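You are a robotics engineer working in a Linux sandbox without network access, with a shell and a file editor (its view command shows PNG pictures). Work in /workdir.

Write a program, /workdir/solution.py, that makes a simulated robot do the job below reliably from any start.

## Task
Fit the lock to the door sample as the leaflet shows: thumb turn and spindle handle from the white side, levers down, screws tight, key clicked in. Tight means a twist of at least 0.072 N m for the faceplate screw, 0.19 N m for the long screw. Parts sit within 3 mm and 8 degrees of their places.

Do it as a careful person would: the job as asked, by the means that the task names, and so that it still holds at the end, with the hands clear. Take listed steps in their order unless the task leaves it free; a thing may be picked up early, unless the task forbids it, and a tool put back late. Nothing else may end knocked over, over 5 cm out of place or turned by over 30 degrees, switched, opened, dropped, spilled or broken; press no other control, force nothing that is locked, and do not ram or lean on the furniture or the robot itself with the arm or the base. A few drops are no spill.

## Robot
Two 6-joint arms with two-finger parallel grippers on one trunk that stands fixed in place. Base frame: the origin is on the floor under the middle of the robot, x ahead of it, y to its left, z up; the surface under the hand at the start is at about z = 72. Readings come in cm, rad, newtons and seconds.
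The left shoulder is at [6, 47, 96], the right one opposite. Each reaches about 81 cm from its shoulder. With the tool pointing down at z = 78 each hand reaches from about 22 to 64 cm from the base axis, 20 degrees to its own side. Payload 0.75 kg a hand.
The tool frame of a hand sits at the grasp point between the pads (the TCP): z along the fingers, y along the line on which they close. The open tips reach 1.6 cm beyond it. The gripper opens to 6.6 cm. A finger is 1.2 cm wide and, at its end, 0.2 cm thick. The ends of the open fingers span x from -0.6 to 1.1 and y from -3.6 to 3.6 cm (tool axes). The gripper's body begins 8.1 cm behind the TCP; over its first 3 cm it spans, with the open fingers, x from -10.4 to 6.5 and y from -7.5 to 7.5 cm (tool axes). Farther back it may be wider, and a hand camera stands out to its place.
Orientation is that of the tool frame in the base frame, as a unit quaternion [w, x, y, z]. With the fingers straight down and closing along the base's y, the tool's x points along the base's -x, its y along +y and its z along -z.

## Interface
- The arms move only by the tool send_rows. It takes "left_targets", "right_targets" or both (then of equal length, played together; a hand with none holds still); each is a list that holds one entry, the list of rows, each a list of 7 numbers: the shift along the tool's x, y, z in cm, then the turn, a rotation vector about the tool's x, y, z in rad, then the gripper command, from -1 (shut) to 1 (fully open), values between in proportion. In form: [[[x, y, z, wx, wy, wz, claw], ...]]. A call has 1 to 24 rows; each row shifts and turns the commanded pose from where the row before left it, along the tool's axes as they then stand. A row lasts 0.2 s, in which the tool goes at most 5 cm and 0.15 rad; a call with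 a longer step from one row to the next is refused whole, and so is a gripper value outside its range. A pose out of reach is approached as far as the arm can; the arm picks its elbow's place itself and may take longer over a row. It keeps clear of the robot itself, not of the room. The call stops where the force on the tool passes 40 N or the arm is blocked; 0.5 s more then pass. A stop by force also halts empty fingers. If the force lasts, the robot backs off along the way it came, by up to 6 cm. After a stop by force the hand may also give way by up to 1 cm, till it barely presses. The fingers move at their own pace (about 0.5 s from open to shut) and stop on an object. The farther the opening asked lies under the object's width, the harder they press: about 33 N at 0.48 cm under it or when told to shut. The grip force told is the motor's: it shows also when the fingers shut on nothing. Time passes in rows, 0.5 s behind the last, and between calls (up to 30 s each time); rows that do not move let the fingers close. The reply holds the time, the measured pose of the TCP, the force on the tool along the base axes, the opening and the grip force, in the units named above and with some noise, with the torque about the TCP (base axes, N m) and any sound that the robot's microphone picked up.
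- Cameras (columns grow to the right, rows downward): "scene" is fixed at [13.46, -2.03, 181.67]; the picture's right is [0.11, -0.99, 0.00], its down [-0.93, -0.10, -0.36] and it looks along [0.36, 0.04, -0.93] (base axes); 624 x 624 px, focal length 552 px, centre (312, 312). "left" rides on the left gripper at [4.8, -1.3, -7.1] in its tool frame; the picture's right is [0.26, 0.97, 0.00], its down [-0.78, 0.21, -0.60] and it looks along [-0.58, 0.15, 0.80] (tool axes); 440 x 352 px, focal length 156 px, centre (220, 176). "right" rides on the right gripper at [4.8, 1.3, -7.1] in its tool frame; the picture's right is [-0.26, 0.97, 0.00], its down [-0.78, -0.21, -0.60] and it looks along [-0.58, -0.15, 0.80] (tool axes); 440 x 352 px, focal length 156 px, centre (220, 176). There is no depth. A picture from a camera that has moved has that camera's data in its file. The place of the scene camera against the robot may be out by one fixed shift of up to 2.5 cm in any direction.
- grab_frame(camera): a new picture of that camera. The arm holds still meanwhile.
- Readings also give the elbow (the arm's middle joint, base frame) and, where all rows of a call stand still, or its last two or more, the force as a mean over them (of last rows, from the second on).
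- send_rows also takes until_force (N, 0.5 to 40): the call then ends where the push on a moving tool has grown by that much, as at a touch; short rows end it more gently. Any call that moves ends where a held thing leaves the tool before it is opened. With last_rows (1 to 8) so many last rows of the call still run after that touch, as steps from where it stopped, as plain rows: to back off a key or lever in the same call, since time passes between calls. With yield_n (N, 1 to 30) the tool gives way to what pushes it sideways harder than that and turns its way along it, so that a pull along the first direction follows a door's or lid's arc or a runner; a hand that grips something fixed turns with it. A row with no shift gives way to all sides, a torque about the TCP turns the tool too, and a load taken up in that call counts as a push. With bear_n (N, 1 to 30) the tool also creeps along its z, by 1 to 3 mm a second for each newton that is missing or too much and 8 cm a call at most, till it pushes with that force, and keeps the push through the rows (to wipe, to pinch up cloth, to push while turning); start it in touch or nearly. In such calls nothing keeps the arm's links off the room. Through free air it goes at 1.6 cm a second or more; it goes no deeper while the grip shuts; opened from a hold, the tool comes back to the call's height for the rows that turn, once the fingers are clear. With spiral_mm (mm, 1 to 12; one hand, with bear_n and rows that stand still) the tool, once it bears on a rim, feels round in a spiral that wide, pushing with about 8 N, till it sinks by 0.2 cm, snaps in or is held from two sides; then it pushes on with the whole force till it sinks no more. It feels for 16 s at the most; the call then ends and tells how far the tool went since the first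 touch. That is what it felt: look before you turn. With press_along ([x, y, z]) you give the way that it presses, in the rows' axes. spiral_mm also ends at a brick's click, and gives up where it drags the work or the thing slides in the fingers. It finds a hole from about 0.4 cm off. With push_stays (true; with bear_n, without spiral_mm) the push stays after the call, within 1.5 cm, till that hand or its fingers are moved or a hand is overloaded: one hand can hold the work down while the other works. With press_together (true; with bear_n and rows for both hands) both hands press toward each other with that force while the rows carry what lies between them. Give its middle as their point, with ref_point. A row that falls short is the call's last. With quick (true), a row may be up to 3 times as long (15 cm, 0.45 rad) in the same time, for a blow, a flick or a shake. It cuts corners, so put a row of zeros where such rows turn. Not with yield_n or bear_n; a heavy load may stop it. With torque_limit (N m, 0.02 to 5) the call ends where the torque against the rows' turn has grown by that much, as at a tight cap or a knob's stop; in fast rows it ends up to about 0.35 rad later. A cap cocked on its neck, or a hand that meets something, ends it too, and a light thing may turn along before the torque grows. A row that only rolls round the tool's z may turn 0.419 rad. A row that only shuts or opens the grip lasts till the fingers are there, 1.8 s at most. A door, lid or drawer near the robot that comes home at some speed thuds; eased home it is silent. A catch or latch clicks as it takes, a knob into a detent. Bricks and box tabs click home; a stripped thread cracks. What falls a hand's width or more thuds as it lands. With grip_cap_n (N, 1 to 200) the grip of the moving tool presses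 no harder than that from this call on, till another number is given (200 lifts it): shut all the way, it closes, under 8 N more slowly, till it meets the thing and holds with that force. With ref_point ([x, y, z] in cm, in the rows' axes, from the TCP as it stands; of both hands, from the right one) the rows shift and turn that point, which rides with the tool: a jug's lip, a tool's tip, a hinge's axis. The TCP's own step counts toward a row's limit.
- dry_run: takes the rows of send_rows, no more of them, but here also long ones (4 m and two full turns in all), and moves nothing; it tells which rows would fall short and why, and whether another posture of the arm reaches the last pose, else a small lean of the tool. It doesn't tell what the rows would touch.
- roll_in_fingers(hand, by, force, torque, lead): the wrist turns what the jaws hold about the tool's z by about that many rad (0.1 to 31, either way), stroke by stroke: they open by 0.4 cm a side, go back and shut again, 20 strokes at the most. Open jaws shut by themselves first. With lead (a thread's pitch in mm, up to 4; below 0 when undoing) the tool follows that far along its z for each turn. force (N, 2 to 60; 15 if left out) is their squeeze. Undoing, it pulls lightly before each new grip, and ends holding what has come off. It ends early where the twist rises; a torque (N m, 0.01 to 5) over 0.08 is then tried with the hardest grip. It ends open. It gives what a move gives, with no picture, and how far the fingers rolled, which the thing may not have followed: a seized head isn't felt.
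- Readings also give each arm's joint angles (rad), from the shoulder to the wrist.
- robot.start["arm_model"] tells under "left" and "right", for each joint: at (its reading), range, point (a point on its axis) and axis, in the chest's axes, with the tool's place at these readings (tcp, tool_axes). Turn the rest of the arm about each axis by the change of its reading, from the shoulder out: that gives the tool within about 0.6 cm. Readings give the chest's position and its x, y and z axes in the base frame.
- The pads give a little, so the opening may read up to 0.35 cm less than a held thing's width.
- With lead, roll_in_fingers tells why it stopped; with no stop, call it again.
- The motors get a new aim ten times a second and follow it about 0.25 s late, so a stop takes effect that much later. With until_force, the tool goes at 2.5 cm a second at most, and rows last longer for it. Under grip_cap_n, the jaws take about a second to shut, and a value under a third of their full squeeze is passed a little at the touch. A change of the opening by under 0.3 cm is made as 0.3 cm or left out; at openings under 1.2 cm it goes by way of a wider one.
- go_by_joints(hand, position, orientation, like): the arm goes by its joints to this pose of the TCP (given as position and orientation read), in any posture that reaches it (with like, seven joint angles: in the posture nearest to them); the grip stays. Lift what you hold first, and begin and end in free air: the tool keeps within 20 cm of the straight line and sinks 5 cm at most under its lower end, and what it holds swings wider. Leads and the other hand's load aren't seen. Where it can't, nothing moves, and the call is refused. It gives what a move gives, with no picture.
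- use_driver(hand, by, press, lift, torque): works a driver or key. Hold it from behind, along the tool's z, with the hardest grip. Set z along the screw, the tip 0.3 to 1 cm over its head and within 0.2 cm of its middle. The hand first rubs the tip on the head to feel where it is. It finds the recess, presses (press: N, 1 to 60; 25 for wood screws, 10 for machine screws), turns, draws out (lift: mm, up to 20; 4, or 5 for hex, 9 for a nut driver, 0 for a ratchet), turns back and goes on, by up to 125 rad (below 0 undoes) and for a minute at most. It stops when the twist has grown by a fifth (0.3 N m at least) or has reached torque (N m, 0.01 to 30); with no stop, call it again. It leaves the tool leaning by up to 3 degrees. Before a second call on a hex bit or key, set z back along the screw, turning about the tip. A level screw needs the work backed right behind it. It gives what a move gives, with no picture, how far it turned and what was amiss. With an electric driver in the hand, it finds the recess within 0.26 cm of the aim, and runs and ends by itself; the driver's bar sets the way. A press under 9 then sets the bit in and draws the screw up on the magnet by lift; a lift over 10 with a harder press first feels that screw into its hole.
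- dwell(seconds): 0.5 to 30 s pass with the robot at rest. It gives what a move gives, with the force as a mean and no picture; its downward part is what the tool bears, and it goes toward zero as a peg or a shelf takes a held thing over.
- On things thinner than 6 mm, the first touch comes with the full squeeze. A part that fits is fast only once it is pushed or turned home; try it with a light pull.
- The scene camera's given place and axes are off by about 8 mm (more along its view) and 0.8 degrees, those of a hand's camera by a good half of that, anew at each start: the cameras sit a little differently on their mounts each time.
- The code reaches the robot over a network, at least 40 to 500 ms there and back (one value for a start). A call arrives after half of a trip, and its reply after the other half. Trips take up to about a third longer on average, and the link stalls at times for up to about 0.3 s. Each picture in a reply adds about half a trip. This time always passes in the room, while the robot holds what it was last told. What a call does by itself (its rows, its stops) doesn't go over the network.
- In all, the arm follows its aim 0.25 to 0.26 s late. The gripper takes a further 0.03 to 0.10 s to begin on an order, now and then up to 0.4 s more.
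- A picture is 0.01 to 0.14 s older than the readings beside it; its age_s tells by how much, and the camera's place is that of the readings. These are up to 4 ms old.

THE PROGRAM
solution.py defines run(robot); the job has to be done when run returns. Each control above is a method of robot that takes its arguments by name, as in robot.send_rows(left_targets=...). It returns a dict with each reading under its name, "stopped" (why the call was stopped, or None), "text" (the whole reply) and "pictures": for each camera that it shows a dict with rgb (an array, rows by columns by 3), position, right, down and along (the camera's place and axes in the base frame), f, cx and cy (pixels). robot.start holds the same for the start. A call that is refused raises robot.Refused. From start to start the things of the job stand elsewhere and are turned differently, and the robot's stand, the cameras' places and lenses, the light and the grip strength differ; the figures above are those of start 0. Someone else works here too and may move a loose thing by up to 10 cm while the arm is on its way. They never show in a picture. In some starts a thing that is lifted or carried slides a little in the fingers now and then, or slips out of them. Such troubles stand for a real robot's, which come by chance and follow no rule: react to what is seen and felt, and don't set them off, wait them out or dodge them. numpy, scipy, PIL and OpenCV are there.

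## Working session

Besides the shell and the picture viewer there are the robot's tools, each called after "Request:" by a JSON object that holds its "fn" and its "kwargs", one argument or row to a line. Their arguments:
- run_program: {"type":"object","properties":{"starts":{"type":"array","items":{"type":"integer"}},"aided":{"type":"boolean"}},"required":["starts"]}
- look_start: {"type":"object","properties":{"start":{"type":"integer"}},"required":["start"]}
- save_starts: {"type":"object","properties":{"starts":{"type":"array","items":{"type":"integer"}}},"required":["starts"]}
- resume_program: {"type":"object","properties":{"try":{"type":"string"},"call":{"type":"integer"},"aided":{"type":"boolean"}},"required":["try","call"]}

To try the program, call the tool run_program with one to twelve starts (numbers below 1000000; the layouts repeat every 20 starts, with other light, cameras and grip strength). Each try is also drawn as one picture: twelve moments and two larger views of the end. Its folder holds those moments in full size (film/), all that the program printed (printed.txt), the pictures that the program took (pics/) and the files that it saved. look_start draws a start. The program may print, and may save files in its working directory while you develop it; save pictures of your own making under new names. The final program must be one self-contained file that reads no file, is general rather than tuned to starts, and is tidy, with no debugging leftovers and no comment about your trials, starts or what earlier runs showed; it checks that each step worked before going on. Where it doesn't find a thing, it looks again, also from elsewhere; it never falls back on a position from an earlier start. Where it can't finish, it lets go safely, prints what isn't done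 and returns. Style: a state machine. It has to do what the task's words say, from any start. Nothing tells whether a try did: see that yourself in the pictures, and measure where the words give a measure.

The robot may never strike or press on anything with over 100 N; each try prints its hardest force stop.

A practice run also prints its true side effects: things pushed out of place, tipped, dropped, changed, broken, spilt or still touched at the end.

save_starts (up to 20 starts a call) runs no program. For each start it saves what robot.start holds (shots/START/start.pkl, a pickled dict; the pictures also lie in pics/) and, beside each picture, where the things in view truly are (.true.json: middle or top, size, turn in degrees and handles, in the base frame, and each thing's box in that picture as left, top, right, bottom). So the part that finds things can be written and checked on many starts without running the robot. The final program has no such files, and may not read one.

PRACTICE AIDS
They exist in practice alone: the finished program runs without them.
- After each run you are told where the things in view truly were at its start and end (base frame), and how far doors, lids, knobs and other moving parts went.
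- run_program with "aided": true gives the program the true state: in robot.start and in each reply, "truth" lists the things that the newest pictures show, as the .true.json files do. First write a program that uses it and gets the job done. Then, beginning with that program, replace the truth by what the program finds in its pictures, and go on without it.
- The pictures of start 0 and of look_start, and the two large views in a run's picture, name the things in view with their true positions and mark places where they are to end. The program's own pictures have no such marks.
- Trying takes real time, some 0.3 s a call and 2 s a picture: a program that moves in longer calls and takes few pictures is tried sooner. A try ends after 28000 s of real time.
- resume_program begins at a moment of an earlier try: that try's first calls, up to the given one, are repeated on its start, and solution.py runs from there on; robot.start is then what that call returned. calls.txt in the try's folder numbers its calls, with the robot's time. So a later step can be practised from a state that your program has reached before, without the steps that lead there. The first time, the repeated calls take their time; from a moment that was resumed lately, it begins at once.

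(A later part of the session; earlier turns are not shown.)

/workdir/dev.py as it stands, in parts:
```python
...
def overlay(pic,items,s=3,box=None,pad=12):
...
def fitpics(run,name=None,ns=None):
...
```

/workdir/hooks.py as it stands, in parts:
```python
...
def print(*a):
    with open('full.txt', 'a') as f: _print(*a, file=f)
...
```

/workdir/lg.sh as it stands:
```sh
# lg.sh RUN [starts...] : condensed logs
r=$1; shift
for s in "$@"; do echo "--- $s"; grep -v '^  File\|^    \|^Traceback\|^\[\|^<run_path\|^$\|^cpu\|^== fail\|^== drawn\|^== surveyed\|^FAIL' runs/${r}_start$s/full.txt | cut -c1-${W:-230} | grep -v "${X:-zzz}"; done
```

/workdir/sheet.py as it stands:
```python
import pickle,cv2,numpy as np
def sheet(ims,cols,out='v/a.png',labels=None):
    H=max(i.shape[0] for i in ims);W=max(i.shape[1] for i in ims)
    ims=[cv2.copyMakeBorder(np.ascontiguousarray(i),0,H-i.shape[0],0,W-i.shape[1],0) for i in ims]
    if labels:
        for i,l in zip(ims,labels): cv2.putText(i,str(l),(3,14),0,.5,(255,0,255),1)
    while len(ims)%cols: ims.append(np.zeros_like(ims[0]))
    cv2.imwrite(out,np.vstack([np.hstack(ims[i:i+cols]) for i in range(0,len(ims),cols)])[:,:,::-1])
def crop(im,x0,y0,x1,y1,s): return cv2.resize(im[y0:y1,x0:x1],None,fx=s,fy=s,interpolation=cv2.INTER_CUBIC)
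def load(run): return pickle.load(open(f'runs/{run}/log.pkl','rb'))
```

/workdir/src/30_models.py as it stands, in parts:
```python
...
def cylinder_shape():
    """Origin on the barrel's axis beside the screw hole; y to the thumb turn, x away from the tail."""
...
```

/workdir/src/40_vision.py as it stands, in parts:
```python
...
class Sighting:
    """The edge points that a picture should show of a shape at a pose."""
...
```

Request:
{"fn": "run_program", "kwargs": {
  "starts": [40,42,44,45,46,41],
  "aided": true
}}

```text
start 40: the program ran to its end; ended at 1140 s after 498 calls; force stops 0; side effects: wj inner is still touched; picture: runs/076_start40/film.png
truly, at the start (base frame, cm): mortise lock middle [51.9, 18.2, 77.5], turned -72.0 degrees; lock cylinder middle [58.0, 41.4, 74.5], turned -154.0 degrees; spindle handle middle [43.4, 37.2, 72.9], turned 12.0 degrees; socket handle middle [35.9, -19.5, 72.9], turned 26.0 degrees; door key middle [68.4, -18.6, 74.4], turned -98.0 degrees; door sample middle [52.0, 0.0, 81.2], turned -90.0 degrees; lock holder middle [51.9, 18.2, 74.0], turned -72.0 degrees; screw stand middle [49.0, -37.5, 74.2], turned -57.0 degrees
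truly, at the end (base frame, cm): mortise lock middle [45.5, -0.1, 87.7], turned -90.0 degrees; lock cylinder middle [41.6, 1.4, 85.4], turned -92.0 degrees; spindle handle middle [46.5, -8.8, 100.2], turned -67.0 degrees; socket handle middle [35.9, -19.5, 72.9], turned 26.0 degrees; door key middle [68.4, -18.6, 74.4], turned -98.0 degrees; door sample middle [45.5, 0.0, 81.2], turned -90.0 degrees; lock holder middle [51.8, 18.3, 74.0], turned -72.0 degrees; screw stand middle [49.0, -37.5, 74.2], turned -57.0 degrees; electric cross screwdriver middle [68.6, -35.3, 87.9], turned -97.0 degrees; key rest middle [68.3, -18.7, 73.0], turned -98.0 degrees; way bar (green end pushed in: it drives in; red: o middle [68.2, -35.2, 82.8], slid to 0.5 (shut -0.5, open 0.5)
truly, parts that move: way bar (green end pushed in: it drives in; red: o slides from -5 (shut) to 5 (open) mm: 5 at the start, 5 to 5 on the way, 5 at the end; electric cross screwdriver shaft turns from 0 (shut) to 360 (open) degrees: -0 at the start, -6863.5 to -0 on the way, -6863.5 at the end
FAIL develop > fit_spindle > fit_level > fetch > travel > route <run_path>.Trouble: something is in the left arm's way

start 42: the program ran to its end; ended at 1356 s after 590 calls; force stops 0; side effects: wj inner is still touched; picture: runs/076_start42/film.png
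truly, at the start (base frame, cm): mortise lock middle [48.0, 20.5, 77.5], turned -108.0 degrees; lock cylinder middle [66.7, 45.1, 74.5], turned -172.0 degrees; spindle handle middle [46.3, 42.5, 72.9], turned 5.0 degrees; socket handle middle [40.4, -14.0, 72.9], turned -10.0 degrees; door key middle [64.3, -18.7, 74.4], turned -83.0 degrees; faceplate screw middle [41.8, -29.1, 76.8], turned -82.0 degrees; faceplate screw middle [42.4, -33.1, 76.8], turned -82.0 degrees; long screw middle [43.0, -37.0, 75.4], turned -82.0 degrees; lock holder middle [48.0, 20.5, 74.0], turned -108.0 degrees; door sample middle [57.0, 5.0, 81.2], turned -90.0 degrees; electric cross screwdriver middle [57.9, -33.7, 87.9], turned -68.0 degrees; screw stand middle [42.4, -33.1, 74.2], turned -82.0 degrees; way bar (green end pushed in: it drives in; red: o middle [57.5, -33.9, 82.8], slid to 0.5 (shut -0.5, open 0.5); electric cross screwdriver shaft middle [58.0, -33.7, 77.5], turned to -0.0 degrees (shut 0.0, open 360.0); key rest middle [64.3, -18.9, 73.0], turned -83.0 degrees; tool block middle [58.0, -33.6, 75.5], turned -68.0 degrees
truly, at the end (base frame, cm): mortise lock middle [49.3, 5.2, 87.7], turned -90.0 degrees; lock cylinder middle [45.4, 6.6, 85.4], turned -91.0 degrees; spindle handle middle [53.5, 17.6, 83.1], turned -106.0 degrees; socket handle middle [40.4, -14.0, 72.9], turned -10.0 degrees; door key middle [64.3, -18.7, 74.4], turned -83.0 degrees; faceplate screw middle [39.2, 5.2, 89.7], turned 69.0 degrees; faceplate screw middle [59.4, 5.2, 89.7], turned 73.0 degrees; long screw middle [44.1, 5.2, 88.0], turned -170.0 degrees; door sample middle [49.3, 5.2, 81.2], turned -90.0 degrees; cylinder rest middle [67.0, 44.0, 73.0], turned -105.0 degrees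; leaflet middle [87.4, 25.7, 85.3], turned -93.0 degrees; key rest middle [64.3, -18.9, 73.0], turned -83.0 degrees
truly, parts that move: way bar (green end pushed in: it drives in; red: o slides from -5 (shut) to 5 (open) mm: 5 at the start, 5 to 5 on the way, 5 at the end; electric cross screwdriver shaft turns from 0 (shut) to 360 (open) degrees: -0 at the start, -6926.1 to -0 on the way, -6926.1 at the end
FAIL develop > fit_spindle > fit_level > enter > creep > glance > check_hold <run_path>.Trouble: the spindle handle has slipped

start 44: the program ran to its end; ended at 1205 s after 480 calls; force stops 0; side effects: wj inner is still touched; picture: runs/076_start44/film.png
truly, at the start (base frame, cm): mortise lock middle [48.1, 12.3, 77.5], turned -116.0 degrees; lock cylinder middle [65.7, 34.1, 74.5], turned -122.0 degrees; spindle handle middle [50.6, 36.4, 72.9], turned 19.0 degrees; socket handle middle [49.7, -21.6, 72.9], turned 27.0 degrees; door key middle [67.1, -17.9, 74.4], turned -87.0 degrees; faceplate screw middle [44.6, -31.4, 76.8], turned -88.0 degrees; faceplate screw middle [44.7, -35.4, 76.8], turned -88.0 degrees; long screw middle [44.8, -39.4, 75.4], turned -88.0 degrees; door sample middle [57.0, -5.0, 81.2], turned -90.0 degrees; lock holder middle [48.1, 12.3, 74.0], turned -116.0 degrees; screw stand middle [44.7, -35.4, 74.2], turned -88.0 degrees; electric cross screwdriver middle [70.8, -31.0, 87.9], turned -86.0 degrees; key rest middle [67.1, -18.1, 73.0], turned -87.0 degrees; way bar (green end pushed in: it drives in; red: o middle [70.3, -31.0, 82.8], slid to 0.5 (shut -0.5, open 0.5)
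truly, at the end (base frame, cm): mortise lock middle [48.0, -5.1, 87.7], turned -90.0 degrees; lock cylinder middle [44.2, -3.7, 85.4], turned -92.0 degrees; spindle handle middle [48.6, -11.9, 103.0], turned 0.0 degrees; socket handle middle [49.7, -21.6, 72.9], turned 27.0 degrees; door key middle [67.1, -17.9, 74.4], turned -87.0 degrees; faceplate screw middle [38.0, -5.1, 89.7], turned -78.0 degrees; long screw middle [42.8, -5.1, 88.0], turned -71.0 degrees; door sample middle [48.1, -5.2, 81.2], turned -90.0 degrees; screw stand middle [44.6, -35.4, 74.2], turned -89.0 degrees; lock holder middle [48.0, 12.2, 74.0], turned -116.0 degrees; electric cross screwdriver middle [70.7, -31.1, 87.9], turned -96.0 degrees; key rest middle [67.1, -18.1, 73.0], turned -87.0 degrees; way bar (green end pushed in: it drives in; red: o middle [70.3, -31.0, 82.8], slid to 0.5 (shut -0.5, open 0.5)
truly, parts that move: way bar (green end pushed in: it drives in; red: o slides from -5 (shut) to 5 (open) mm: 5 at the start, 5 to 5 on the way, 5 at the end; electric cross screwdriver shaft turns from 0 (shut) to 360 (open) degrees: -0 at the start, -6837.4 to -0 on the way, -6837.3 at the end
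FAIL develop > fit_spindle > fit_level > fetch > travel > route <run_path>.Trouble: something is in the left arm's way

start 45: the program ran to its end; ended at 1049 s after 439 calls; force stops 0; side effects: wj cylinder is still touched; picture: runs/076_start45/film.png
truly, at the start (base frame, cm): mortise lock middle [54.8, 26.2, 77.5], turned -106.0 degrees; lock cylinder middle [55.3, 42.5, 74.5], turned -175.0 degrees; spindle handle middle [39.7, 40.7, 72.9], turned -7.0 degrees; socket handle middle [52.7, -14.6, 72.9], turned 21.0 degrees; door key middle [67.0, -17.1, 74.4], turned -93.0 degrees; faceplate screw middle [43.7, -31.9, 76.8], turned -104.0 degrees; long screw middle [42.7, -35.8, 75.4], turned -104.0 degrees; door sample middle [57.0, 5.0, 81.2], turned -90.0 degrees; electric cross screwdriver middle [57.4, -27.1, 87.9], turned -79.0 degrees; lock holder middle [54.8, 26.2, 74.0], turned -106.0 degrees; way bar (green end pushed in: it drives in; red: o middle [57.0, -27.2, 82.8], slid to 0.5 (shut -0.5, open 0.5); screw stand middle [43.7, -31.9, 74.2], turned -104.0 degrees; tool block middle [57.6, -27.1, 75.5], turned -79.0 degrees; cylinder rest middle [55.4, 41.4, 73.0], turned -108.0 degrees; key rest middle [67.0, -17.3, 73.0], turned -93.0 degrees
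truly, at the end (base frame, cm): mortise lock middle [49.0, 5.1, 87.7], turned -89.0 degrees; lock cylinder middle [45.2, 12.4, 85.4], turned 139.0 degrees; spindle handle middle [39.7, 40.7, 72.9], turned -7.0 degrees; socket handle middle [52.7, -14.6, 72.9], turned 21.0 degrees; door key middle [67.0, -17.1, 74.4], turned -93.0 degrees; long screw middle [42.7, -35.8, 75.4], turned -104.0 degrees; door sample middle [49.0, 5.1, 81.2], turned -89.0 degrees; lock holder middle [54.7, 26.1, 74.0], turned -106.0 degrees; cylinder rest middle [55.4, 41.4, 73.0], turned -108.0 degrees; key rest middle [67.0, -17.3, 73.0], turned -93.0 degrees; electric cross screwdriver middle [57.4, -27.1, 87.9], turned -97.0 degrees; way bar (green end pushed in: it drives in; red: o middle [57.0, -27.0, 82.8], slid to 0.5 (shut -0.5, open 0.5); leaflet middle [86.1, 37.0, 85.3], turned -95.0 degrees
truly, parts that move: way bar (green end pushed in: it drives in; red: o slides from -5 (shut) to 5 (open) mm: 5 at the start, 5 to 5 on the way, 5 at the end; electric cross screwdriver shaft turns from 0 (shut) to 360 (open) degrees: -0 at the start, -4698.7 to -0 on the way, -4698.7 at the end
FAIL develop > fit_cylinder > fit_level > enter <run_path>.Trouble: the cylinder does not go in

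start 46: the program ran to its end; ended at 1541 s after 757 calls; force stops 2, the hardest at 40 N; side effects: none; picture: runs/076_start46/film.png
truly, at the start (base frame, cm): mortise lock middle [58.0, 28.2, 77.5], turned -99.0 degrees; lock cylinder middle [62.0, 42.2, 74.5], turned -146.0 degrees; spindle handle middle [37.9, 49.0, 72.9], turned 7.0 degrees; socket handle middle [40.4, -8.7, 72.9], turned 0.0 degrees; door key middle [54.3, -10.3, 74.4], turned -63.0 degrees; faceplate screw middle [44.0, -19.6, 76.8], turned -76.0 degrees; faceplate screw middle [45.0, -23.5, 76.8], turned -76.0 degrees; long screw middle [45.9, -27.4, 75.4], turned -76.0 degrees; door sample middle [52.0, 10.0, 81.2], turned -90.0 degrees; screw stand middle [45.0, -23.5, 74.2], turned -76.0 degrees; key rest middle [54.4, -10.4, 73.0], turned -63.0 degrees; electric cross screwdriver middle [55.9, -29.0, 87.9], turned -126.0 degrees; way bar (green end pushed in: it drives in; red: o middle [55.5, -28.7, 82.8], slid to 0.5 (shut -0.5, open 0.5); electric cross screwdriver shaft middle [56.0, -29.0, 77.5], turned to -0.0 degrees (shut 0.0, open 360.0); lock holder middle [58.0, 28.2, 74.0], turned -99.0 degrees; tool block middle [56.0, -29.0, 75.5], turned -126.0 degrees
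truly, at the end (base frame, cm): mortise lock middle [51.5, 11.1, 87.7], turned -92.0 degrees; lock cylinder middle [47.6, 12.8, 85.4], turned -94.0 degrees; spindle handle middle [55.0, 12.9, 80.5], turned -83.0 degrees; socket handle middle [54.9, 5.2, 80.5], turned -179.0 degrees; faceplate screw middle [41.5, 11.4, 89.7], turned -112.0 degrees; faceplate screw middle [61.7, 10.7, 89.7], turned -158.0 degrees; long screw middle [46.3, 11.2, 88.0], turned -52.0 degrees; electric cross screwdriver middle [55.8, -29.1, 87.9], turned -109.0 degrees; screw stand middle [45.0, -23.5, 74.2], turned -76.0 degrees; tool block middle [55.9, -28.9, 75.5], turned -127.0 degrees; door sample middle [51.6, 11.1, 81.2], turned -92.0 degrees
truly, parts that move: way bar (green end pushed in: it drives in; red: o slides from -5 (shut) to 5 (open) mm: 5 at the start, 5 to 5 on the way, 5 at the end; electric cross screwdriver shaft turns from 0 (shut) to 360 (open) degrees: -0 at the start, -6807 to -0 on the way, -6807 at the end
squeeze 12 [0.25 0.43 0.11] [[48.2, 11.7, 80.5], [48.1, 4.0, 80.8], [44.6, 10.0, 81.2]] None
squeeze 18 [0.27 0.48 0.49] [[48.3, 11.7, 80.5], [48.2, 4.0, 80.8], [44.8, 10.0, 81.2]] stopped in row 9 (right hand): the force on the tool passed its limit at 40 N (the readings are from after the stop); the commanded pose is now the measured one
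squeeze 25 [0.61 0.6  0.64] [[48.6, 11.8, 80.5], [48.6, 4.2, 80.7], [45.1, 10.1, 81.2]] stopped in row 4 (right hand): the force on the tool passed its limit at 40 N (the readings are from after the stop); the commanded pose is now the measured one

start 41: the program ran to its end; ended at 649 s after 322 calls; force stops 0; side effects: wj lock tools power is still touched; picture: runs/076_start41/film.png
truly, at the start (base frame, cm): mortise lock middle [51.2, 12.8, 77.5], turned -69.0 degrees; lock cylinder middle [49.5, 31.5, 74.5], turned -153.0 degrees; spindle handle middle [37.1, 30.6, 72.9], turned -2.0 degrees; socket handle middle [35.1, -19.9, 72.9], turned 4.0 degrees; door key middle [50.5, -25.0, 74.4], turned -93.0 degrees; faceplate screw middle [47.1, -31.7, 76.8], turned -81.0 degrees; faceplate screw middle [47.7, -35.7, 76.8], turned -81.0 degrees; long screw middle [48.3, -39.7, 75.4], turned -81.0 degrees; lock holder middle [51.2, 12.8, 74.0], turned -69.0 degrees; door sample middle [52.0, -5.0, 81.2], turned -90.0 degrees; cylinder rest middle [50.0, 30.6, 73.0], turned -86.0 degrees; electric cross screwdriver middle [59.7, -37.1, 87.9], turned -76.0 degrees; key rest middle [50.5, -25.2, 73.0], turned -93.0 degrees; screw stand middle [47.7, -35.7, 74.2], turned -81.0 degrees; way bar (green end pushed in: it drives in; red: o middle [59.2, -37.2, 82.8], slid to 0.5 (shut -0.5, open 0.5)
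truly, at the end (base frame, cm): mortise lock middle [47.7, -4.9, 87.7], turned -90.0 degrees; lock cylinder middle [49.5, 31.5, 74.5], turned -153.0 degrees; spindle handle middle [37.1, 30.6, 72.9], turned -2.0 degrees; socket handle middle [35.1, -19.9, 72.9], turned 4.0 degrees; door key middle [50.5, -25.0, 74.4], turned -93.0 degrees; faceplate screw middle [37.6, -5.0, 89.7], turned 168.0 degrees; faceplate screw middle [57.8, -4.8, 89.7], turned 131.0 degrees; long screw middle [48.3, -39.6, 75.4], turned -82.0 degrees; electric cross screwdriver middle [37.7, -5.0, 105.9], turned 9.0 degrees; way bar (green end pushed in: it drives in; red: o middle [37.7, -5.5, 100.8], slid to 0.5 (shut -0.5, open 0.5); electric cross screwdriver shaft middle [37.6, -5.0, 95.5], turned to -5067.0 degrees (shut 0.0, open 360.0); door sample middle [47.7, -4.9, 81.2], turned -90.0 degrees; lock holder middle [51.2, 12.9, 74.0], turned -69.0 degrees; key rest middle [50.5, -25.2, 73.0], turned -93.0 degrees; screw stand middle [47.8, -35.7, 74.2], turned -82.0 degrees; cylinder rest middle [50.0, 30.6, 73.0], turned -86.0 degrees
truly, parts that move: way bar (green end pushed in: it drives in; red: o slides from -5 (shut) to 5 (open) mm: 5 at the start, 5 to 5 on the way, 5 at the end; electric cross screwdriver shaft turns from 0 (shut) to 360 (open) degrees: -0 at the start, -5067 to -0 on the way, -5067 at the end
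FAIL develop > <lambda> > drive <run_path>.Trouble: the near screw is not tight
```

```bash
cd /workdir; W=200 X='heard\|draw_bit' bash lg.sh 076 46
```

```text
--- 46
 took l door sample w3.88 164/90u q[0.7 0.8 1.  0.  1.4 0.7]
 haul left 0.12
 took l lock w3.57 -98/75d q[ 0.2  0.8  1.1  0.3  1.2 -1.6]
 enter [-0.02 -0.05 -0.26] [-0.16 -0.04  0.8 ] -91/75d
 slide 6.20@0(0,1) 5.86@1(-0,1) 5.53@0(-0,1) 5.19@1(0,1) 4.79@1(-1,-0) 4.19@1(-0,-0) 3.40@0(-1,1) 2.53@0(0,0) 1.61@0(1,0) 0.62@0(-0,1) 0.35@0(0,1)
 stirred 0.15 -> [-0.07 -0.07 -0.07]
 lock at [-0.04 0.03 0.04 | 0.1 -0.1 0.2]
== lock  call 110  t=237.0  cpu 27
 took r near screw w0.80 13/30d q[ 0.9  0.6  2.2  0.7 -0.8 -0.2]
 enter [-0.   -0.02 -0.22] [-0.01  0.09  0.41] 99/31d
 haul left -0.12
== screw0  call 148  t=325.8  cpu 46
 took r far screw w0.80 14/30d q[ 0.7  0.6  2.3  0.5 -0.8 -0.1]
 enter [ 0.03  0.   -0.02] [ 0.05 -0.03  0.29] 41/30d
 haul left 0.09
== screws  call 181  t=389.9  cpu 59
 took r driver w4.16 54/10u q[0.1 0.7 1.9 2.  1.1 0.5]
  [202] left hand out of reach, approached as far as the arm can: row 10 (row 10: the arm can't take that pose from this posture; short by 1.8 cm and 0.105 rad)
 took l driver w4.16 -70/10u q[ 0.8  0.5  1.5 -1.1 -0.4 -2.3]
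 enter [-0.08  0.15 -0.13] [0.01 0.02 0.12] 10/10u
 enter [0.01 0.02 0.12] [0.02 0.03 0.14] 9/9u
 press -0.15@2(-0,0) -0.21@4(0,0) -0.32@7(0,0) -0.47@10(0,0) -0.73@13(-0,0) -0.75@16(0,-0)
 press -0.75@16(0,-0) -0.75@16(0,-0)
 enter [ 0.12 -0.03 -0.17] [ 0.15 -0.   -0.09] 9/10u
  fit118 c258 lr driver 0.84/229 [-0.11 -0.04 -0.30 | -0.1 0.3 0.0] chi 1.6 SHIFT(0.62)
 enter [ 0.02  0.12 -0.11] [0.03 0.   0.13] 9/10u
 enter [0.03 0.   0.13] [0.01 0.01 0.26] 9/9u
 press -0.26@2(-0,0) -0.31@4(-0,0) -0.38@7(0,0) -0.52@10(0,-0) -0.74@13(-0,-0) -0.76@16(-0,-0)
 press -0.76@16(-0,-0) -0.76@16(-0,-0)
  fit120 c279 rl driver 0.87/248 [0.12 -0.25 -0.58 | -0.7 -0.1 0.7] chi 2.4 SHIFT(0.72)
 took r driver w4.16 109/10u q[0.4 0.7 1.3 1.4 1.5 1.1]
 enter [-0.15 -0.12 -0.29] [-0.02 -0.1   0.5 ] 71/10u
 slide 5.57@0(-0,-0) 5.11@0(-0,-0) 4.54@0(-0,-0) 3.82@0(1,-0) 2.90@0(1,0) 1.85@0(1,1) 0.80@0(1,0) 0.02@0(1,-0)
== driven  call 311  t=661.2  cpu 123
 took l cylinder w3.14 -79/45u q[-0.2  1.1  1.   0.9  1.2  1.1]
 enter [ 0.02 -0.04 -0.3 ] [ 0.09 -0.06  0.51] -91/46u
 slide 5.16@1(-0,-1) 4.68@0(-0,0) 3.97@0(-1,0) 3.11@0(-0,-0) 2.23@0(1,-0) 1.56@0(0,0) 0.86@0(-0,-0) 0.21@0(-0,-0)
 press -0.02@2(-0,-0) -0.06@3(0,-0) -0.06@5(0,-0) -0.07@7(0,-0)
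  fit146 c350 lr cylinder 0.46/84 [-0.01 -0.02 0.00 | 0.0 0.0 0.0] chi 1.0 UNSEEN
 seat [0.02 0.04 0.06] [[40.8, 11.5, 85.6], [44.6, 10.0, 81.2], [62.6, 41.3, 73.0]]
  fit150 c355 lr cylinder 0.43/92 [0.01 -0.02 -0.01 | -0.0 0.0 -0.0] chi 1.1 UNSEEN
== cylinder  call 358  t=770.1  cpu 151
 took r long screw w0.80 -1/30d q[ 0.7  0.6  2.3  0.9 -0.8 -0.3]
 enter [ 0.04  0.05 -0.25] [0.07 0.02 0.5 ] 25/30d
 haul left 0.03
== long  call 398  t=848.9  cpu 168
  [399] right hand out of reach, approached as far as the arm can: row 16 (row 16: the arm can't take that pose from this posture; short by 0.8 cm and 0.087 rad)
 took r driver w4.16 71/10u q[-0.   0.8  1.7  1.6  1.3  0.7]
  fit181 c419 rl long screw 0.49/71 [-0.00 -0.01 -0.01 | -0.2 0.2 0.0] chi 0.5 UNSEEN
 enter [ 0.04 -0.05 -0.31] [0.   0.02 0.04] 90/10u
 press -0.07@2(0,0) -0.17@4(-0,0) -0.28@7(0,0) -0.42@10(0,0) -0.60@13(-0,1)
 press -0.60@16(0,1) -0.60@16(0,1)
 enter [ 0.01 -0.09 -0.24] [ 0.   -0.14  0.47] 72/10u
 slide 5.89@0(-0,-1) 5.62@2(-0,1) 5.37@1(1,1) 5.04@1(0,1) 4.47@1(0,1) 3.66@0(-1,1) 2.52@0(-0,0) 1.49@0(0,0) 0.46@0(-0,0) 0.02@0(1,-0)
== tight  call 460  t=980.7  cpu 194
 took l spindle handle w1.82 -54/90d q[-0.3  0.4  2.3  0.   0.4 -0.2]
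  fit201 c478 rl spindle handle 0.80/362 [-0.24 -0.10 -0.23 | 3.5 -0.8 -3.4] chi 2.0 SHIFT(0.56)
 took r spindle handle w1.60 84/34u q[0.7 0.7 1.2 0.9 0.8 0.6]
 took l spindle handle w1.67 -111/12u q[0.5 0.6 1.3 1.4 1.4 0.8]
 enter [-0.03 -0.22 -0.26] [ 0.04 -0.06  0.59] -90/35u
 slide 6.45@0(-0,-0) 5.53@0(0,1) 5.29@0(2,-2) 5.28@1(3,-2) 4.32@2(-5,0) 2.89@1(-4,1) 1.72@0(-2,0) 0.66@0(-0,1) -0.10@0(1,-0)
 press -0.11@2(1,-1) -0.12@3(1,-1) -0.12@5(1,-1) -0.13@6(1,-1)
  fit225 c532 lr spindle handle 0.74/170 [-0.06 0.14 0.06 | -0.4 0.5 -0.7] chi 0.8 SHIFT(0.64)
 seat [-0.01  0.13 -0.03] [[48.1, 11.8, 80.6], [44.6, 10.0, 81.2]]
  fit229 c537 lr spindle handle 0.47/205 [0.02 0.01 -0.08 | 0.0 -0.2 -0.0] chi 3.3 UNSEEN
== spindle  call 540  t=1143.0  cpu 230
 took r socket handle w1.81 -75/90d q[ 0.9  0.8  1.4 -0.1  1.   0.9]
 took l socket handle w1.81 -90/39u q[0.8 0.6 1.2 0.9 0.7 0.6]
 took r socket handle w1.69 71/16u q[0.8 0.4 1.5 1.5 0.5 0.9]
  fit251 c588 rl socket handle 0.81/192 [-0.13 -0.26 0.19 | 1.8 1.1 1.7] chi 1.5 SHIFT(0.70)
 enter [-0.08  0.06 -0.22] [ 0.03 -0.    0.54] 89/38u
  fit259 c599 l spindle handle 0.72/100 [-0.04 0.02 -0.11 | -2.2 -1.3 0.2] chi 1.8 SHIFT(0.57)
 slide 0.87@1(-0,2) 0.51@0(0,2) 0.11@0(1,2)
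 press 0.06@2(1,2) 0.08@3(1,2) 0.11@5(1,2) 0.12@6(1,3)
  fit262 c624 r spindle handle 0.00/0 [0.00 0.00 0.00 | 0.0 0.0 0.0] chi 0.0 UNSEEN
 seat [ 0.11  0.27 -0.11] [[48.0, 3.9, 80.8], [44.6, 10.0, 81.2]]
squeeze 12 [0.25 0.43 0.11] [[48.2, 11.7, 80.5], [48.1, 4.0, 80.8], [44.6, 10.0, 81.2]] None
  [627] stopped in row 9 (right hand): the force on the tool passed its limit at 40 N (the readings are from after the stop); the commanded pose is now the measured one
squeeze 18 [0.27 0.48 0.49] [[48.3, 11.7, 80.5], [48.2, 4.0, 80.8], [44.8, 10.0, 81.2]] stopped in row 9 (right hand): the force on the tool passed its limit at 40 N (the readings are from after the s
  [629] stopped in row 4 (right hand): the force on the tool passed its limit at 40 N (the readings are from after the stop); the commanded pose is now the measured one
squeeze 25 [0.61 0.6  0.64] [[48.6, 11.8, 80.5], [48.6, 4.2, 80.7], [45.1, 10.1, 81.2]] stopped in row 4 (right hand): the force on the tool passed its limit at 40 N (the readings are from after the s
  fit264 c640 rl door sample 0.79/747 [0.45 0.10 0.05 | 0.0 -0.1 0.4] chi 7.3
== socket  call 642  t=1336.5  cpu 268
 took r key w2.43 68/75u q[0.6 1.1 0.9 0.1 1.  1.6]
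 took l key w0.13 -122/47u q[0.6 0.7 1.  0.8 1.5 0.2]
 took r key w2.39 107/2u q[0.4 0.7 1.8 1.6 1.5 0.2]
 enter [-0.08  0.13 -0.32] [0.04 0.01 0.61] 89/40u
 slide 1.66@1(0,0) 1.29@0(2,0) 0.78@0(2,0) 0.26@0(2,1)
 press 0.17@2(2,1) 0.06@3(1,1) 0.05@5(1,1) -0.08@7(0,1)
  fit298 c713 rl cylinder 0.27/24 [-0.00 -0.04 -0.02 | 0.1 0.0 0.0] chi 1.5 UNSEEN
 seat [-0.09  0.08  0.09] [[41.5, 6.9, 85.5], [45.1, 10.1, 81.2], [54.4, -10.4, 73.0]]
== key  call 720  t=1471.8  cpu 291
 took l door sample w3.88 -3/90d q[0.9 0.5 1.5 0.  1.2 0.9]
 haul left -1.46
== end  call 757  t=1541.4  cpu 295
```

```bash
cd /workdir && W=200 bash lg.sh 076 41 | sed -n '/== screws/,$p' | head -50;  W=200 bash lg.sh 076 45 | sed -n '/== driven/,$p'; for s in 40 42 44; do W=200 bash lg.sh 076 $s | sed -n '/== tight/,$p'; done
```

```text
== screws  call 172  t=357.9  cpu 71
 took r driver w4.37 24/10u q[0.1 0.6 2.1 2.7 1.  0.1]
 enter [-0.03 -0.    0.06] [ 0.   -0.09  0.12] 68/9u
 enter [ 0.   -0.09  0.12] [-0.01 -0.09  0.12] 68/9u
  [202] heard: click
 press -0.18@2(-0,-0) -0.21@4(-0,0) -0.30@7(-0,2) -0.46@10(-0,1) -0.66@13(0,1) -0.76@16(1,-0)
 press -0.77@16(0,-0) -0.78@16(0,0)
 draw_bit 0.15@0(-0,0)
  fit94 c212 rl near screw 0.44/59 [-0.00 -0.03 -0.02 | -0.0 0.0 0.0] chi 1.2 UNSEEN
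  fit96 c212 rl driver 0.81/182 [-0.04 0.18 0.04 | 0.7 0.1 7.8] chi 1.6 SHIFT(0.56)
 enter [-0.03 -0.05 -0.45] [-0.   -0.07 -0.39] 100/9u
  [224] heard: click
 press 0.32@2(-0,-1) 0.24@4(-0,-1) 0.17@7(-0,-0) 0.01@10(-0,-0) -0.16@13(0,-0) -0.17@16(0,-0)
  fit110 c228 rl near screw 0.31/57 [-0.01 -0.01 -0.00 | -0.1 -0.0 0.0] chi 0.4 UNSEEN
  fit112 c228 rl driver 0.76/219 [-0.01 0.03 -0.48 | 0.2 -0.0 0.3] chi 2.3 SHIFT(0.62)
 enter [-0.05 -0.02 -0.15] [-0.03 -0.03  0.07] 100/10u
  [234] heard: click
 press -0.09@2(-0,-0) -0.08@4(-0,-0) -0.17@7(-0,-1)
  fit118 c238 rl near screw 0.32/57 [-0.01 -0.00 0.00 | -0.0 -0.0 0.0] chi 0.3 UNSEEN
  fit120 c238 rl driver 0.79/214 [0.01 -0.03 -0.48 | -0.1 -0.1 0.1] chi 2.1 SHIFT(0.67)
 enter [-0.11  0.02 -0.11] [-0.06 -0.06  0.08] 100/10u
  [245] heard: click
 press -0.10@2(-0,-0) -0.12@4(-1,-1) -0.17@7(-0,-0) -0.18@10(-0,-0)
  fit126 c249 rl near screw 0.35/56 [0.00 -0.00 0.00 | -0.0 -0.1 0.0] chi 0.3 UNSEEN
  fit128 c249 rl driver 0.78/219 [-0.00 -0.05 -0.48 | -0.2 -0.0 0.3] chi 2.1 SHIFT(0.63)
 enter [-0.1   0.07 -0.34] [-0.04 -0.01  0.12] 100/10u
 enter [-0.04 -0.01  0.12] [-0.05 -0.04  0.11] 100/9u
  [256] heard: click
 press -0.04@2(-0,-0) -0.16@4(-0,-0) -0.17@7(-0,-0)
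  fit134 c260 rl near screw 0.31/55 [-0.01 -0.00 0.00 | -0.0 -0.1 0.0] chi 0.4 UNSEEN
  fit136 c260 rl driver 0.78/220 [0.01 -0.02 -0.48 | -0.0 -0.0 0.1] chi 2.1 SHIFT(0.63)
 enter [ 0.07 -0.03 -0.29] [-0.05 -0.02  0.09] 99/9u
  [267] heard: click
 press -0.17@2(-1,-0) -0.18@4(-1,-0) -0.21@7(-0,-0) -0.21@10(-0,-0)
  fit142 c271 rl near screw 0.34/58 [-0.00 -0.00 -0.00 | -0.0 -0.1 0.0] chi 0.2 UNSEEN
  fit144 c271 rl driver 0.76/218 [-0.00 -0.00 -0.48 | 0.0 -0.0 0.3] chi 2.1 SHIFT(0.65)
 enter [ 0.05 -0.04 -0.33] [-0.05 -0.    0.12] 99/10u
 enter [-0.05 -0.    0.12] [-0.03 -0.01  0.11] 99/10u
  [278] heard: click
 press -0.11@2(0,-0) -0.07@4(-0,-0) -0.20@7(-0,0)
  fit150 c282 rl near screw 0.37/56 [-0.00 -0.00 0.00 | -0.0 -0.1 0.0] chi 0.3 UNSEEN
  fit152 c282 rl driver 0.79/214 [0.01 0.03 -0.48 | 0.1 -0.0 -0.2] chi 2.1 SHIFT(0.64)
 enter [ 0.02 -0.02 -0.33] [0.02 0.   0.  ] 99/10u
  [289] heard: click
 press -0.15@2(-1,-0) -0.15@4(-1,-0) -0.22@7(-1,-0) -0.23@10(-0,0)
  fit158 c293 rl near screw 0.35/55 [-0.01 -0.00 0.00 | -0.0 -0.0 0.0] chi 0.3 UNSEEN
  fit160 c293 rl driver 0.77/218 [-0.01 0.07 -0.47 | 0.3 0.0 0.2] chi 1.9 SHIFT(0.64)
 enter [-0.02  0.04 -0.3 ] [-0.06  0.    0.12] 99/9u
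 enter [-0.06  0.    0.12] [-0.04 -0.01  0.13] 99/9u
  [300] heard: click
== driven  call 308  t=759.7  cpu 163
 took l cylinder w3.15 -108/50u q[-0.2  1.1  1.   0.5  1.5  0.9]
 enter [-0.16 -0.11 -0.24] [ 0.27 -0.12  0.11] -95/52u
 enter [ 0.23 -0.1  -0.28] [ 0.25 -0.07  0.09] -95/52u
 enter [-0.04  0.03 -0.21] [0.17 0.11 0.16] -94/52u
 enter [ 0.01 -0.02 -0.36] [ 0.22 -0.02  0.08] -95/52u
 enter [-0.11 -0.06 -0.21] [ 0.24 -0.17  0.06] -94/52u
 enter [-0.05 -0.03 -0.33] [ 0.17 -0.1   0.07] -95/52u
 enter [-0.06 -0.02 -0.24] [ 0.21 -0.18  0.07] -95/52u
 enter [-0.   -0.08 -0.23] [ 0.27 -0.13  0.09] -94/52u
 enter [ 0.05  0.01 -0.28] [ 0.25 -0.08  0.08] -94/52u
 enter [-0.02 -0.05 -0.22] [ 0.18 -0.03  0.09] -94/52u
 enter [-0.06 -0.06 -0.34] [ 0.24 -0.14  0.11] -94/52u
 enter [-0.02 -0.07 -0.31] [ 0.23 -0.15  0.07] -94/52u
 enter [-0.04 -0.06 -0.33] [ 0.2  -0.16  0.08] -94/52u
 enter [ 0.14 -0.13 -0.23] [ 0.28 -0.19  0.09] -94/52u
 enter [-0.04 -0.03 -0.28] [ 0.2  -0.18  0.05] -94/52u
 enter [-0.02 -0.1  -0.31] [ 0.27 -0.06  0.06] -94/52u
 TROUBLE c439 the cylinder does not go in
== tight  call 451  t=1050.2  cpu 274
 took l spindle handle w1.81 -21/89d q[0.1 0.5 2.1 0.  0.5 0.3]
 took r spindle handle w1.58 81/31u q[0.8 0.8 1.  0.9 0.6 0.7]
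 took l spindle handle w1.67 -87/15u q[0.6 0.6 1.4 1.6 0.8 1.1]
 TROUBLE c498 something is in the left arm's way
== tight  call 509  t=1195.1  cpu 352
 took l spindle handle w1.80 -178/90u q[-0.1  0.6  2.   0.1  0.6  0. ]
 took r spindle handle w1.68 85/43u q[0.7 0.4 1.6 0.9 0.7 0.5]
 took l spindle handle w1.65 -87/15u q[0.6 0.5 1.4 1.6 0.8 1.1]
  fit245 c561 lr spindle handle 0.78/242 [-0.00 0.12 0.29 | -4.3 0.5 0.1] chi 0.7 SHIFT(0.52)
  fit249 c564 lr spindle handle 0.77/247 [-0.25 0.04 -0.12 | 2.9 1.6 -3.5] chi 1.6 SHIFT(0.24)
 enter [ 0.44  1.2  -0.04] [0.71 0.85 0.12] -83/36u
  fit253 c571 lr spindle handle 0.74/254 [-0.36 0.60 1.15 | -2.8 -2.3 -2.7] chi 5.1 SHIFT(0.30)
 enter [ 0.24  0.8  -0.18] [ 0.6   0.65 -0.11] -82/39u
  fit257 c578 lr spindle handle 0.73/262 [-0.56 0.32 1.05 | -0.3 -7.0 -4.5] chi 5.1 SHIFT(0.24)
 enter [ 1.22  0.32 -1.44] [ 1.32 -0.02 -1.09] -82/41u
  fit261 c584 lr spindle handle 0.72/253 [0.15 0.46 1.78 | -4.7 2.1 3.4] chi 6.3 SHIFT(0.13)
 enter [ 1.32 -0.66 -2.29] [ 1.73 -0.67 -1.55] -84/46u
  fit265 c590 lr spindle handle 0.45/153 [0.15 0.95 2.52 | -18.0 7.7 0.4] chi 6.5 SHIFT(0.09) UNSEEN
 TROUBLE c590 the spindle handle has slipped
== tight  call 432  t=1111.6  cpu 301
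 took l spindle handle w1.82 -159/90u q[ 0.2  0.6  1.8 -0.1  0.7  0.5]
 took r spindle handle w1.58 80/30u q[0.9 0.8 1.  0.9 0.6 0.7]
 took l spindle handle w1.72 -40/13u q[ 1.1  0.5  1.4  1.2 -0.4  1.6]
 TROUBLE c480 something is in the left arm's way
```

```bash
cd /workdir && grep -h heard runs/076_start46/full.txt; cat fs.py; ls runs/076_start45/fits | tail -3; python3 - <<'E'
import pickle
P=pickle.load(open('runs/076_start45/fits.pkl','rb'))
print([(p['n'],p['arm'][0],p['name'][:3],round(p['support'],2)) for p in P if p['name']=='cylinder'][:16])
E
```

```text
  [237] heard: click
  [268] heard: click
  [430] heard: click
  [625] heard: snap
  [710] heard: snap
import sys,glob,cv2
from sheet import sheet
run=glob.glob('runs/%03d*'%int(sys.argv[1].split('_')[0])+('start'+sys.argv[1].split('_')[1] if '_' in sys.argv[1] else ''))[0]; ims=[]
for a in sys.argv[2:]:
    if a.replace('-','').isdigit():
        r=[int(x) for x in a.split('-')]; ims+=[run+'/fits/%03d.jpg'%i for i in range(r[0],r[-1]+1)]
    else: ims+=sorted(glob.glob(run+'/'+a))
sheet([cv2.imread(f)[:,:,::-1] for f in ims],min(3,len(ims)))
215.jpg
216.jpg
217.jpg
[(146, 'l', 'cyl', np.float64(0.64)), (147, 'l', 'cyl', np.float64(0.64)), (148, 'l', 'cyl', np.float64(0.66)), (149, 'l', 'cyl', np.float64(0.64)), (152, 'l', 'cyl', np.float64(0.62)), (153, 'r', 'cyl', np.float64(0.62)), (156, 'l', 'cyl', np.float64(0.63)), (157, 'r', 'cyl', np.float64(0.63)), (160, 'l', 'cyl', np.float64(0.64)), (161, 'r', 'cyl', np.float64(0.64)), (164, 'l', 'cyl', np.float64(0.64)), (165, 'r', 'cyl', np.float64(0.64)), (168, 'l', 'cyl', np.float64(0.63)), (169, 'r', 'cyl', np.float64(0.63)), (172, 'l', 'cyl', np.float64(0.63)), (173, 'r', 'cyl', np.float64(0.63))]
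```

```bash
cd /workdir && python3 fs.py 76_45 149 152 153 164 165 162
```

```text
(no output)
```

View /workdir/v/a.png

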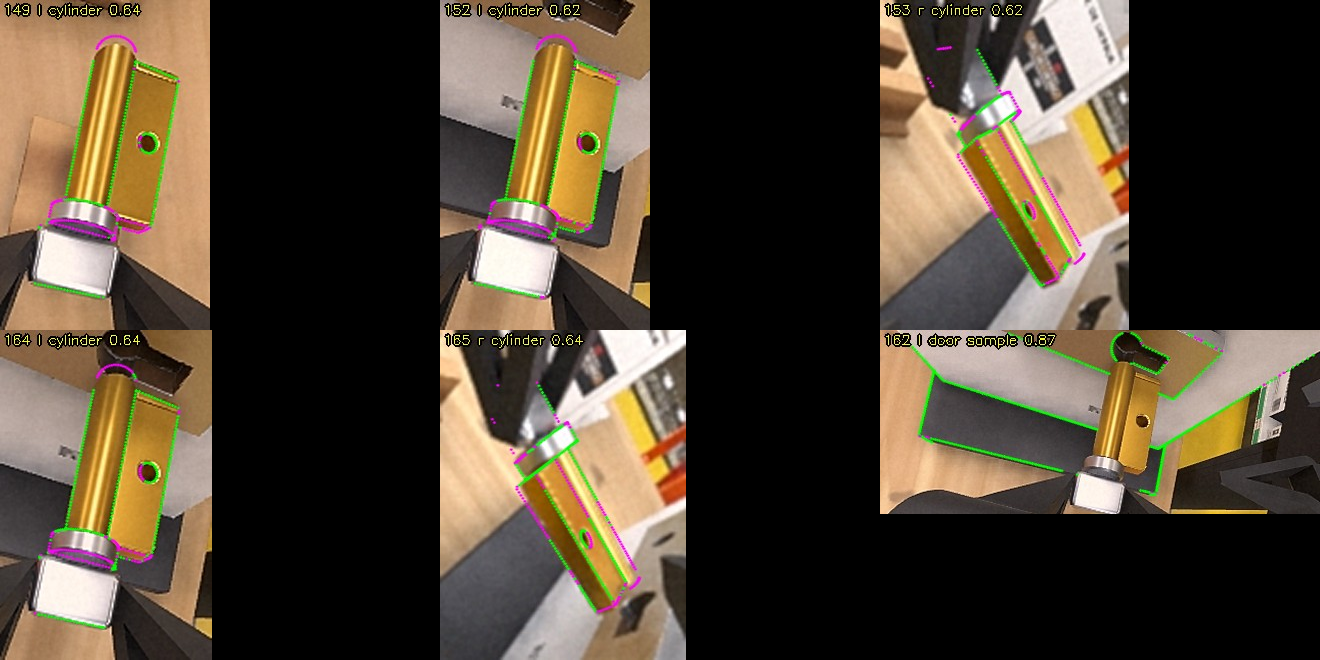

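```bash
cd /workdir && cat dev.py; cat sheet.py
```

```text
import glob,pickle,time,sys,os
for f in sorted(glob.glob('/workdir/src/[1-5]*.py')): exec(compile(open(f).read(),f,'exec'))
np.set_printoptions(precision=3, suppress=True, linewidth=170)
from sheet import *
def campose(p):
    R=np.column_stack([p['right'],p['down'],p['along']]); u,_,vt=np.linalg.svd(R); return pose(p['position'],u@vt)
def overlay(pic,items,s=3,box=None,pad=12):
    S=[Sighting(pic,sh,T) for sh,T in items]
    px=np.vstack([x.pixels for x in S]+[np.zeros((0,2))])
    H,W=pic.free.shape
    if box is None: box=(0,0,W,H) if len(px)==0 else (max(0,int(px[:,0].min())-pad),max(0,int(px[:,1].min())-pad),min(W,int(px[:,0].max())+pad),min(H,int(px[:,1].max())+pad))
    if s>20: s=s/max(box[2]-box[0],box[3]-box[1])
    im=crop(pic.rgb.astype(np.uint8),*box,s)
    for x in S:
        if len(x.pixels)==0: continue
        o,c=x.measure(2)
        for (u,v),oo,cc in zip(x.pixels,o,c):
            cv2.circle(im,(int(((u-box[0]+.5)*s-.5)*8),int(((v-box[1]+.5)*s-.5)*8)),8,(0,255,0) if abs(oo)<.8 and cc>.4 else (255,0,255),-1,cv2.LINE_AA,3)
    return im
def bundle(build,P,names,obs,iters=6,sig=.15,poses=True):
    """obs: list of dict(pic,pose,cov,[args]); fits params and poses"""
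    P=dict(P); P0=dict(P)
    for it in range(iters):
        n=len(names); A=np.eye(n)/sig**2; b=np.array([(P0[k]-P[k])/sig**2 for k in names]); keep=[]; cache={}
        reach=[4,3,3,2][min(it,3)]
        for o in obs:
            a=o.get('args',())
            if a not in cache: cache[a]=(build(P,*a),[build({**P,k:P[k]+1e-4},*a) for k in names])
            sh,alt=cache[a]; T=o['pose']; S=Sighting(o['pic'],sh,T,o.get('solids',()))
            if len(S.index)<10: continue
            off,cl=S.measure(reach); eye=place(inverse(T),o['pic'].eye); base=sh.edges_from(eye)[0]
            Jp=np.zeros((len(off),n))
            for k,s2 in enumerate(alt):
                r=s2.edges_from(eye)[0]
                if len(r)==len(base): Jp[:,k]=(S.across[:,:3]*((r[S.index,:3]-base[S.index,:3])@T[:3,:3].T)).sum(1)/1e-4
            w=S.weights*cl/(1+(off/(.3*reach))**2)
            pr=np.linalg.inv(o['cov']); H=S.across.T@(S.across*w[:,None])+pr; B=S.across.T@(Jp*w[:,None]); g=S.across.T@(w*off)+pr@difference(o.get('guess',T),T)
            A+=Jp.T@(Jp*w[:,None])-B.T@np.linalg.solve(H,B); b+=Jp.T@(w*off)-B.T@np.linalg.solve(H,g); keep.append((o,H,B,g))
            o['support']=np.average(cl*np.exp(-.5*(off/.8)**2),weights=S.weights)
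        d=np.linalg.solve(A,b)
        for k,x in zip(names,d): P[k]+=x
        for o,H,B,g in keep: o['pose']=nudged(o['pose'],np.linalg.solve(H,g-B@d))
    sd=np.sqrt(np.diag(np.linalg.inv(A)))
    print(' '.join('%s=%.3f(%.3f)'%(k,P[k],s) for k,s in zip(names,sd)))
    print('support',np.array([o.get('support',0) for o in obs]).round(2))
    return P

def fitpics(run,name=None,ns=None):
    out=[]
    for d in pickle.load(open(glob.glob('runs/%03d*'%run if isinstance(run,int) else 'runs/'+run)[0]+'/fits.pkl','rb')):
        if (name and d['name']!=name) or (ns is not None and d['n'] not in ns): continue
        if d['rgb'].ndim<3: d['rgb']=cv2.imdecode(d['rgb'],1)
        p=Picture(dict(rgb=d['rgb'],f=d.get('f',156),cx=220,cy=176),d['camera']); p.free=np.unpackbits(d['free']).reshape(352,440).astype(bool)
        out.append({**d,'pic':p})
    return out

def fit_shape(picture,shape,guess,cov,solids=()):
    f=Fitting([picture],[solids],shape,guess,cov).best(); f.pose=f.poses[0]; return f
import pickle,cv2,numpy as np
def sheet(ims,cols,out='v/a.png',labels=None):
    H=max(i.shape[0] for i in ims);W=max(i.shape[1] for i in ims)
    ims=[cv2.copyMakeBorder(np.ascontiguousarray(i),0,H-i.shape[0],0,W-i.shape[1],0) for i in ims]
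    if labels:
        for i,l in zip(ims,labels): cv2.putText(i,str(l),(3,14),0,.5,(255,0,255),1)
    while len(ims)%cols: ims.append(np.zeros_like(ims[0]))
    cv2.imwrite(out,np.vstack([np.hstack(ims[i:i+cols]) for i in range(0,len(ims),cols)])[:,:,::-1])
def crop(im,x0,y0,x1,y1,s): return cv2.resize(im[y0:y1,x0:x1],None,fx=s,fy=s,interpolation=cv2.INTER_CUBIC)
def load(run): return pickle.load(open(f'runs/{run}/log.pkl','rb'))
```

```bash
cd /workdir && cat > t_a.py <<'E'
from dev import *
ims=[]
for d in fitpics('076_start45',ns=[216,217]):
    p=d['pic']; sh=cylinder_shape(); px=Sighting(p,sh,d['pose']).pixels; c=px.mean(0).astype(int); r=int(np.ptp(px,axis=0).max()/2)+22
    box=(max(0,c[0]-r),max(0,c[1]-r),c[0]+r,c[1]+r)
    ims+=[crop(p.rgb.astype(np.uint8),*box,560/(2*r)),overlay(p,[(sh,d['pose'])],560/(2*r),box)]
sheet(ims,2)
E
python3 t_a.py
```

```text
(no output)
```

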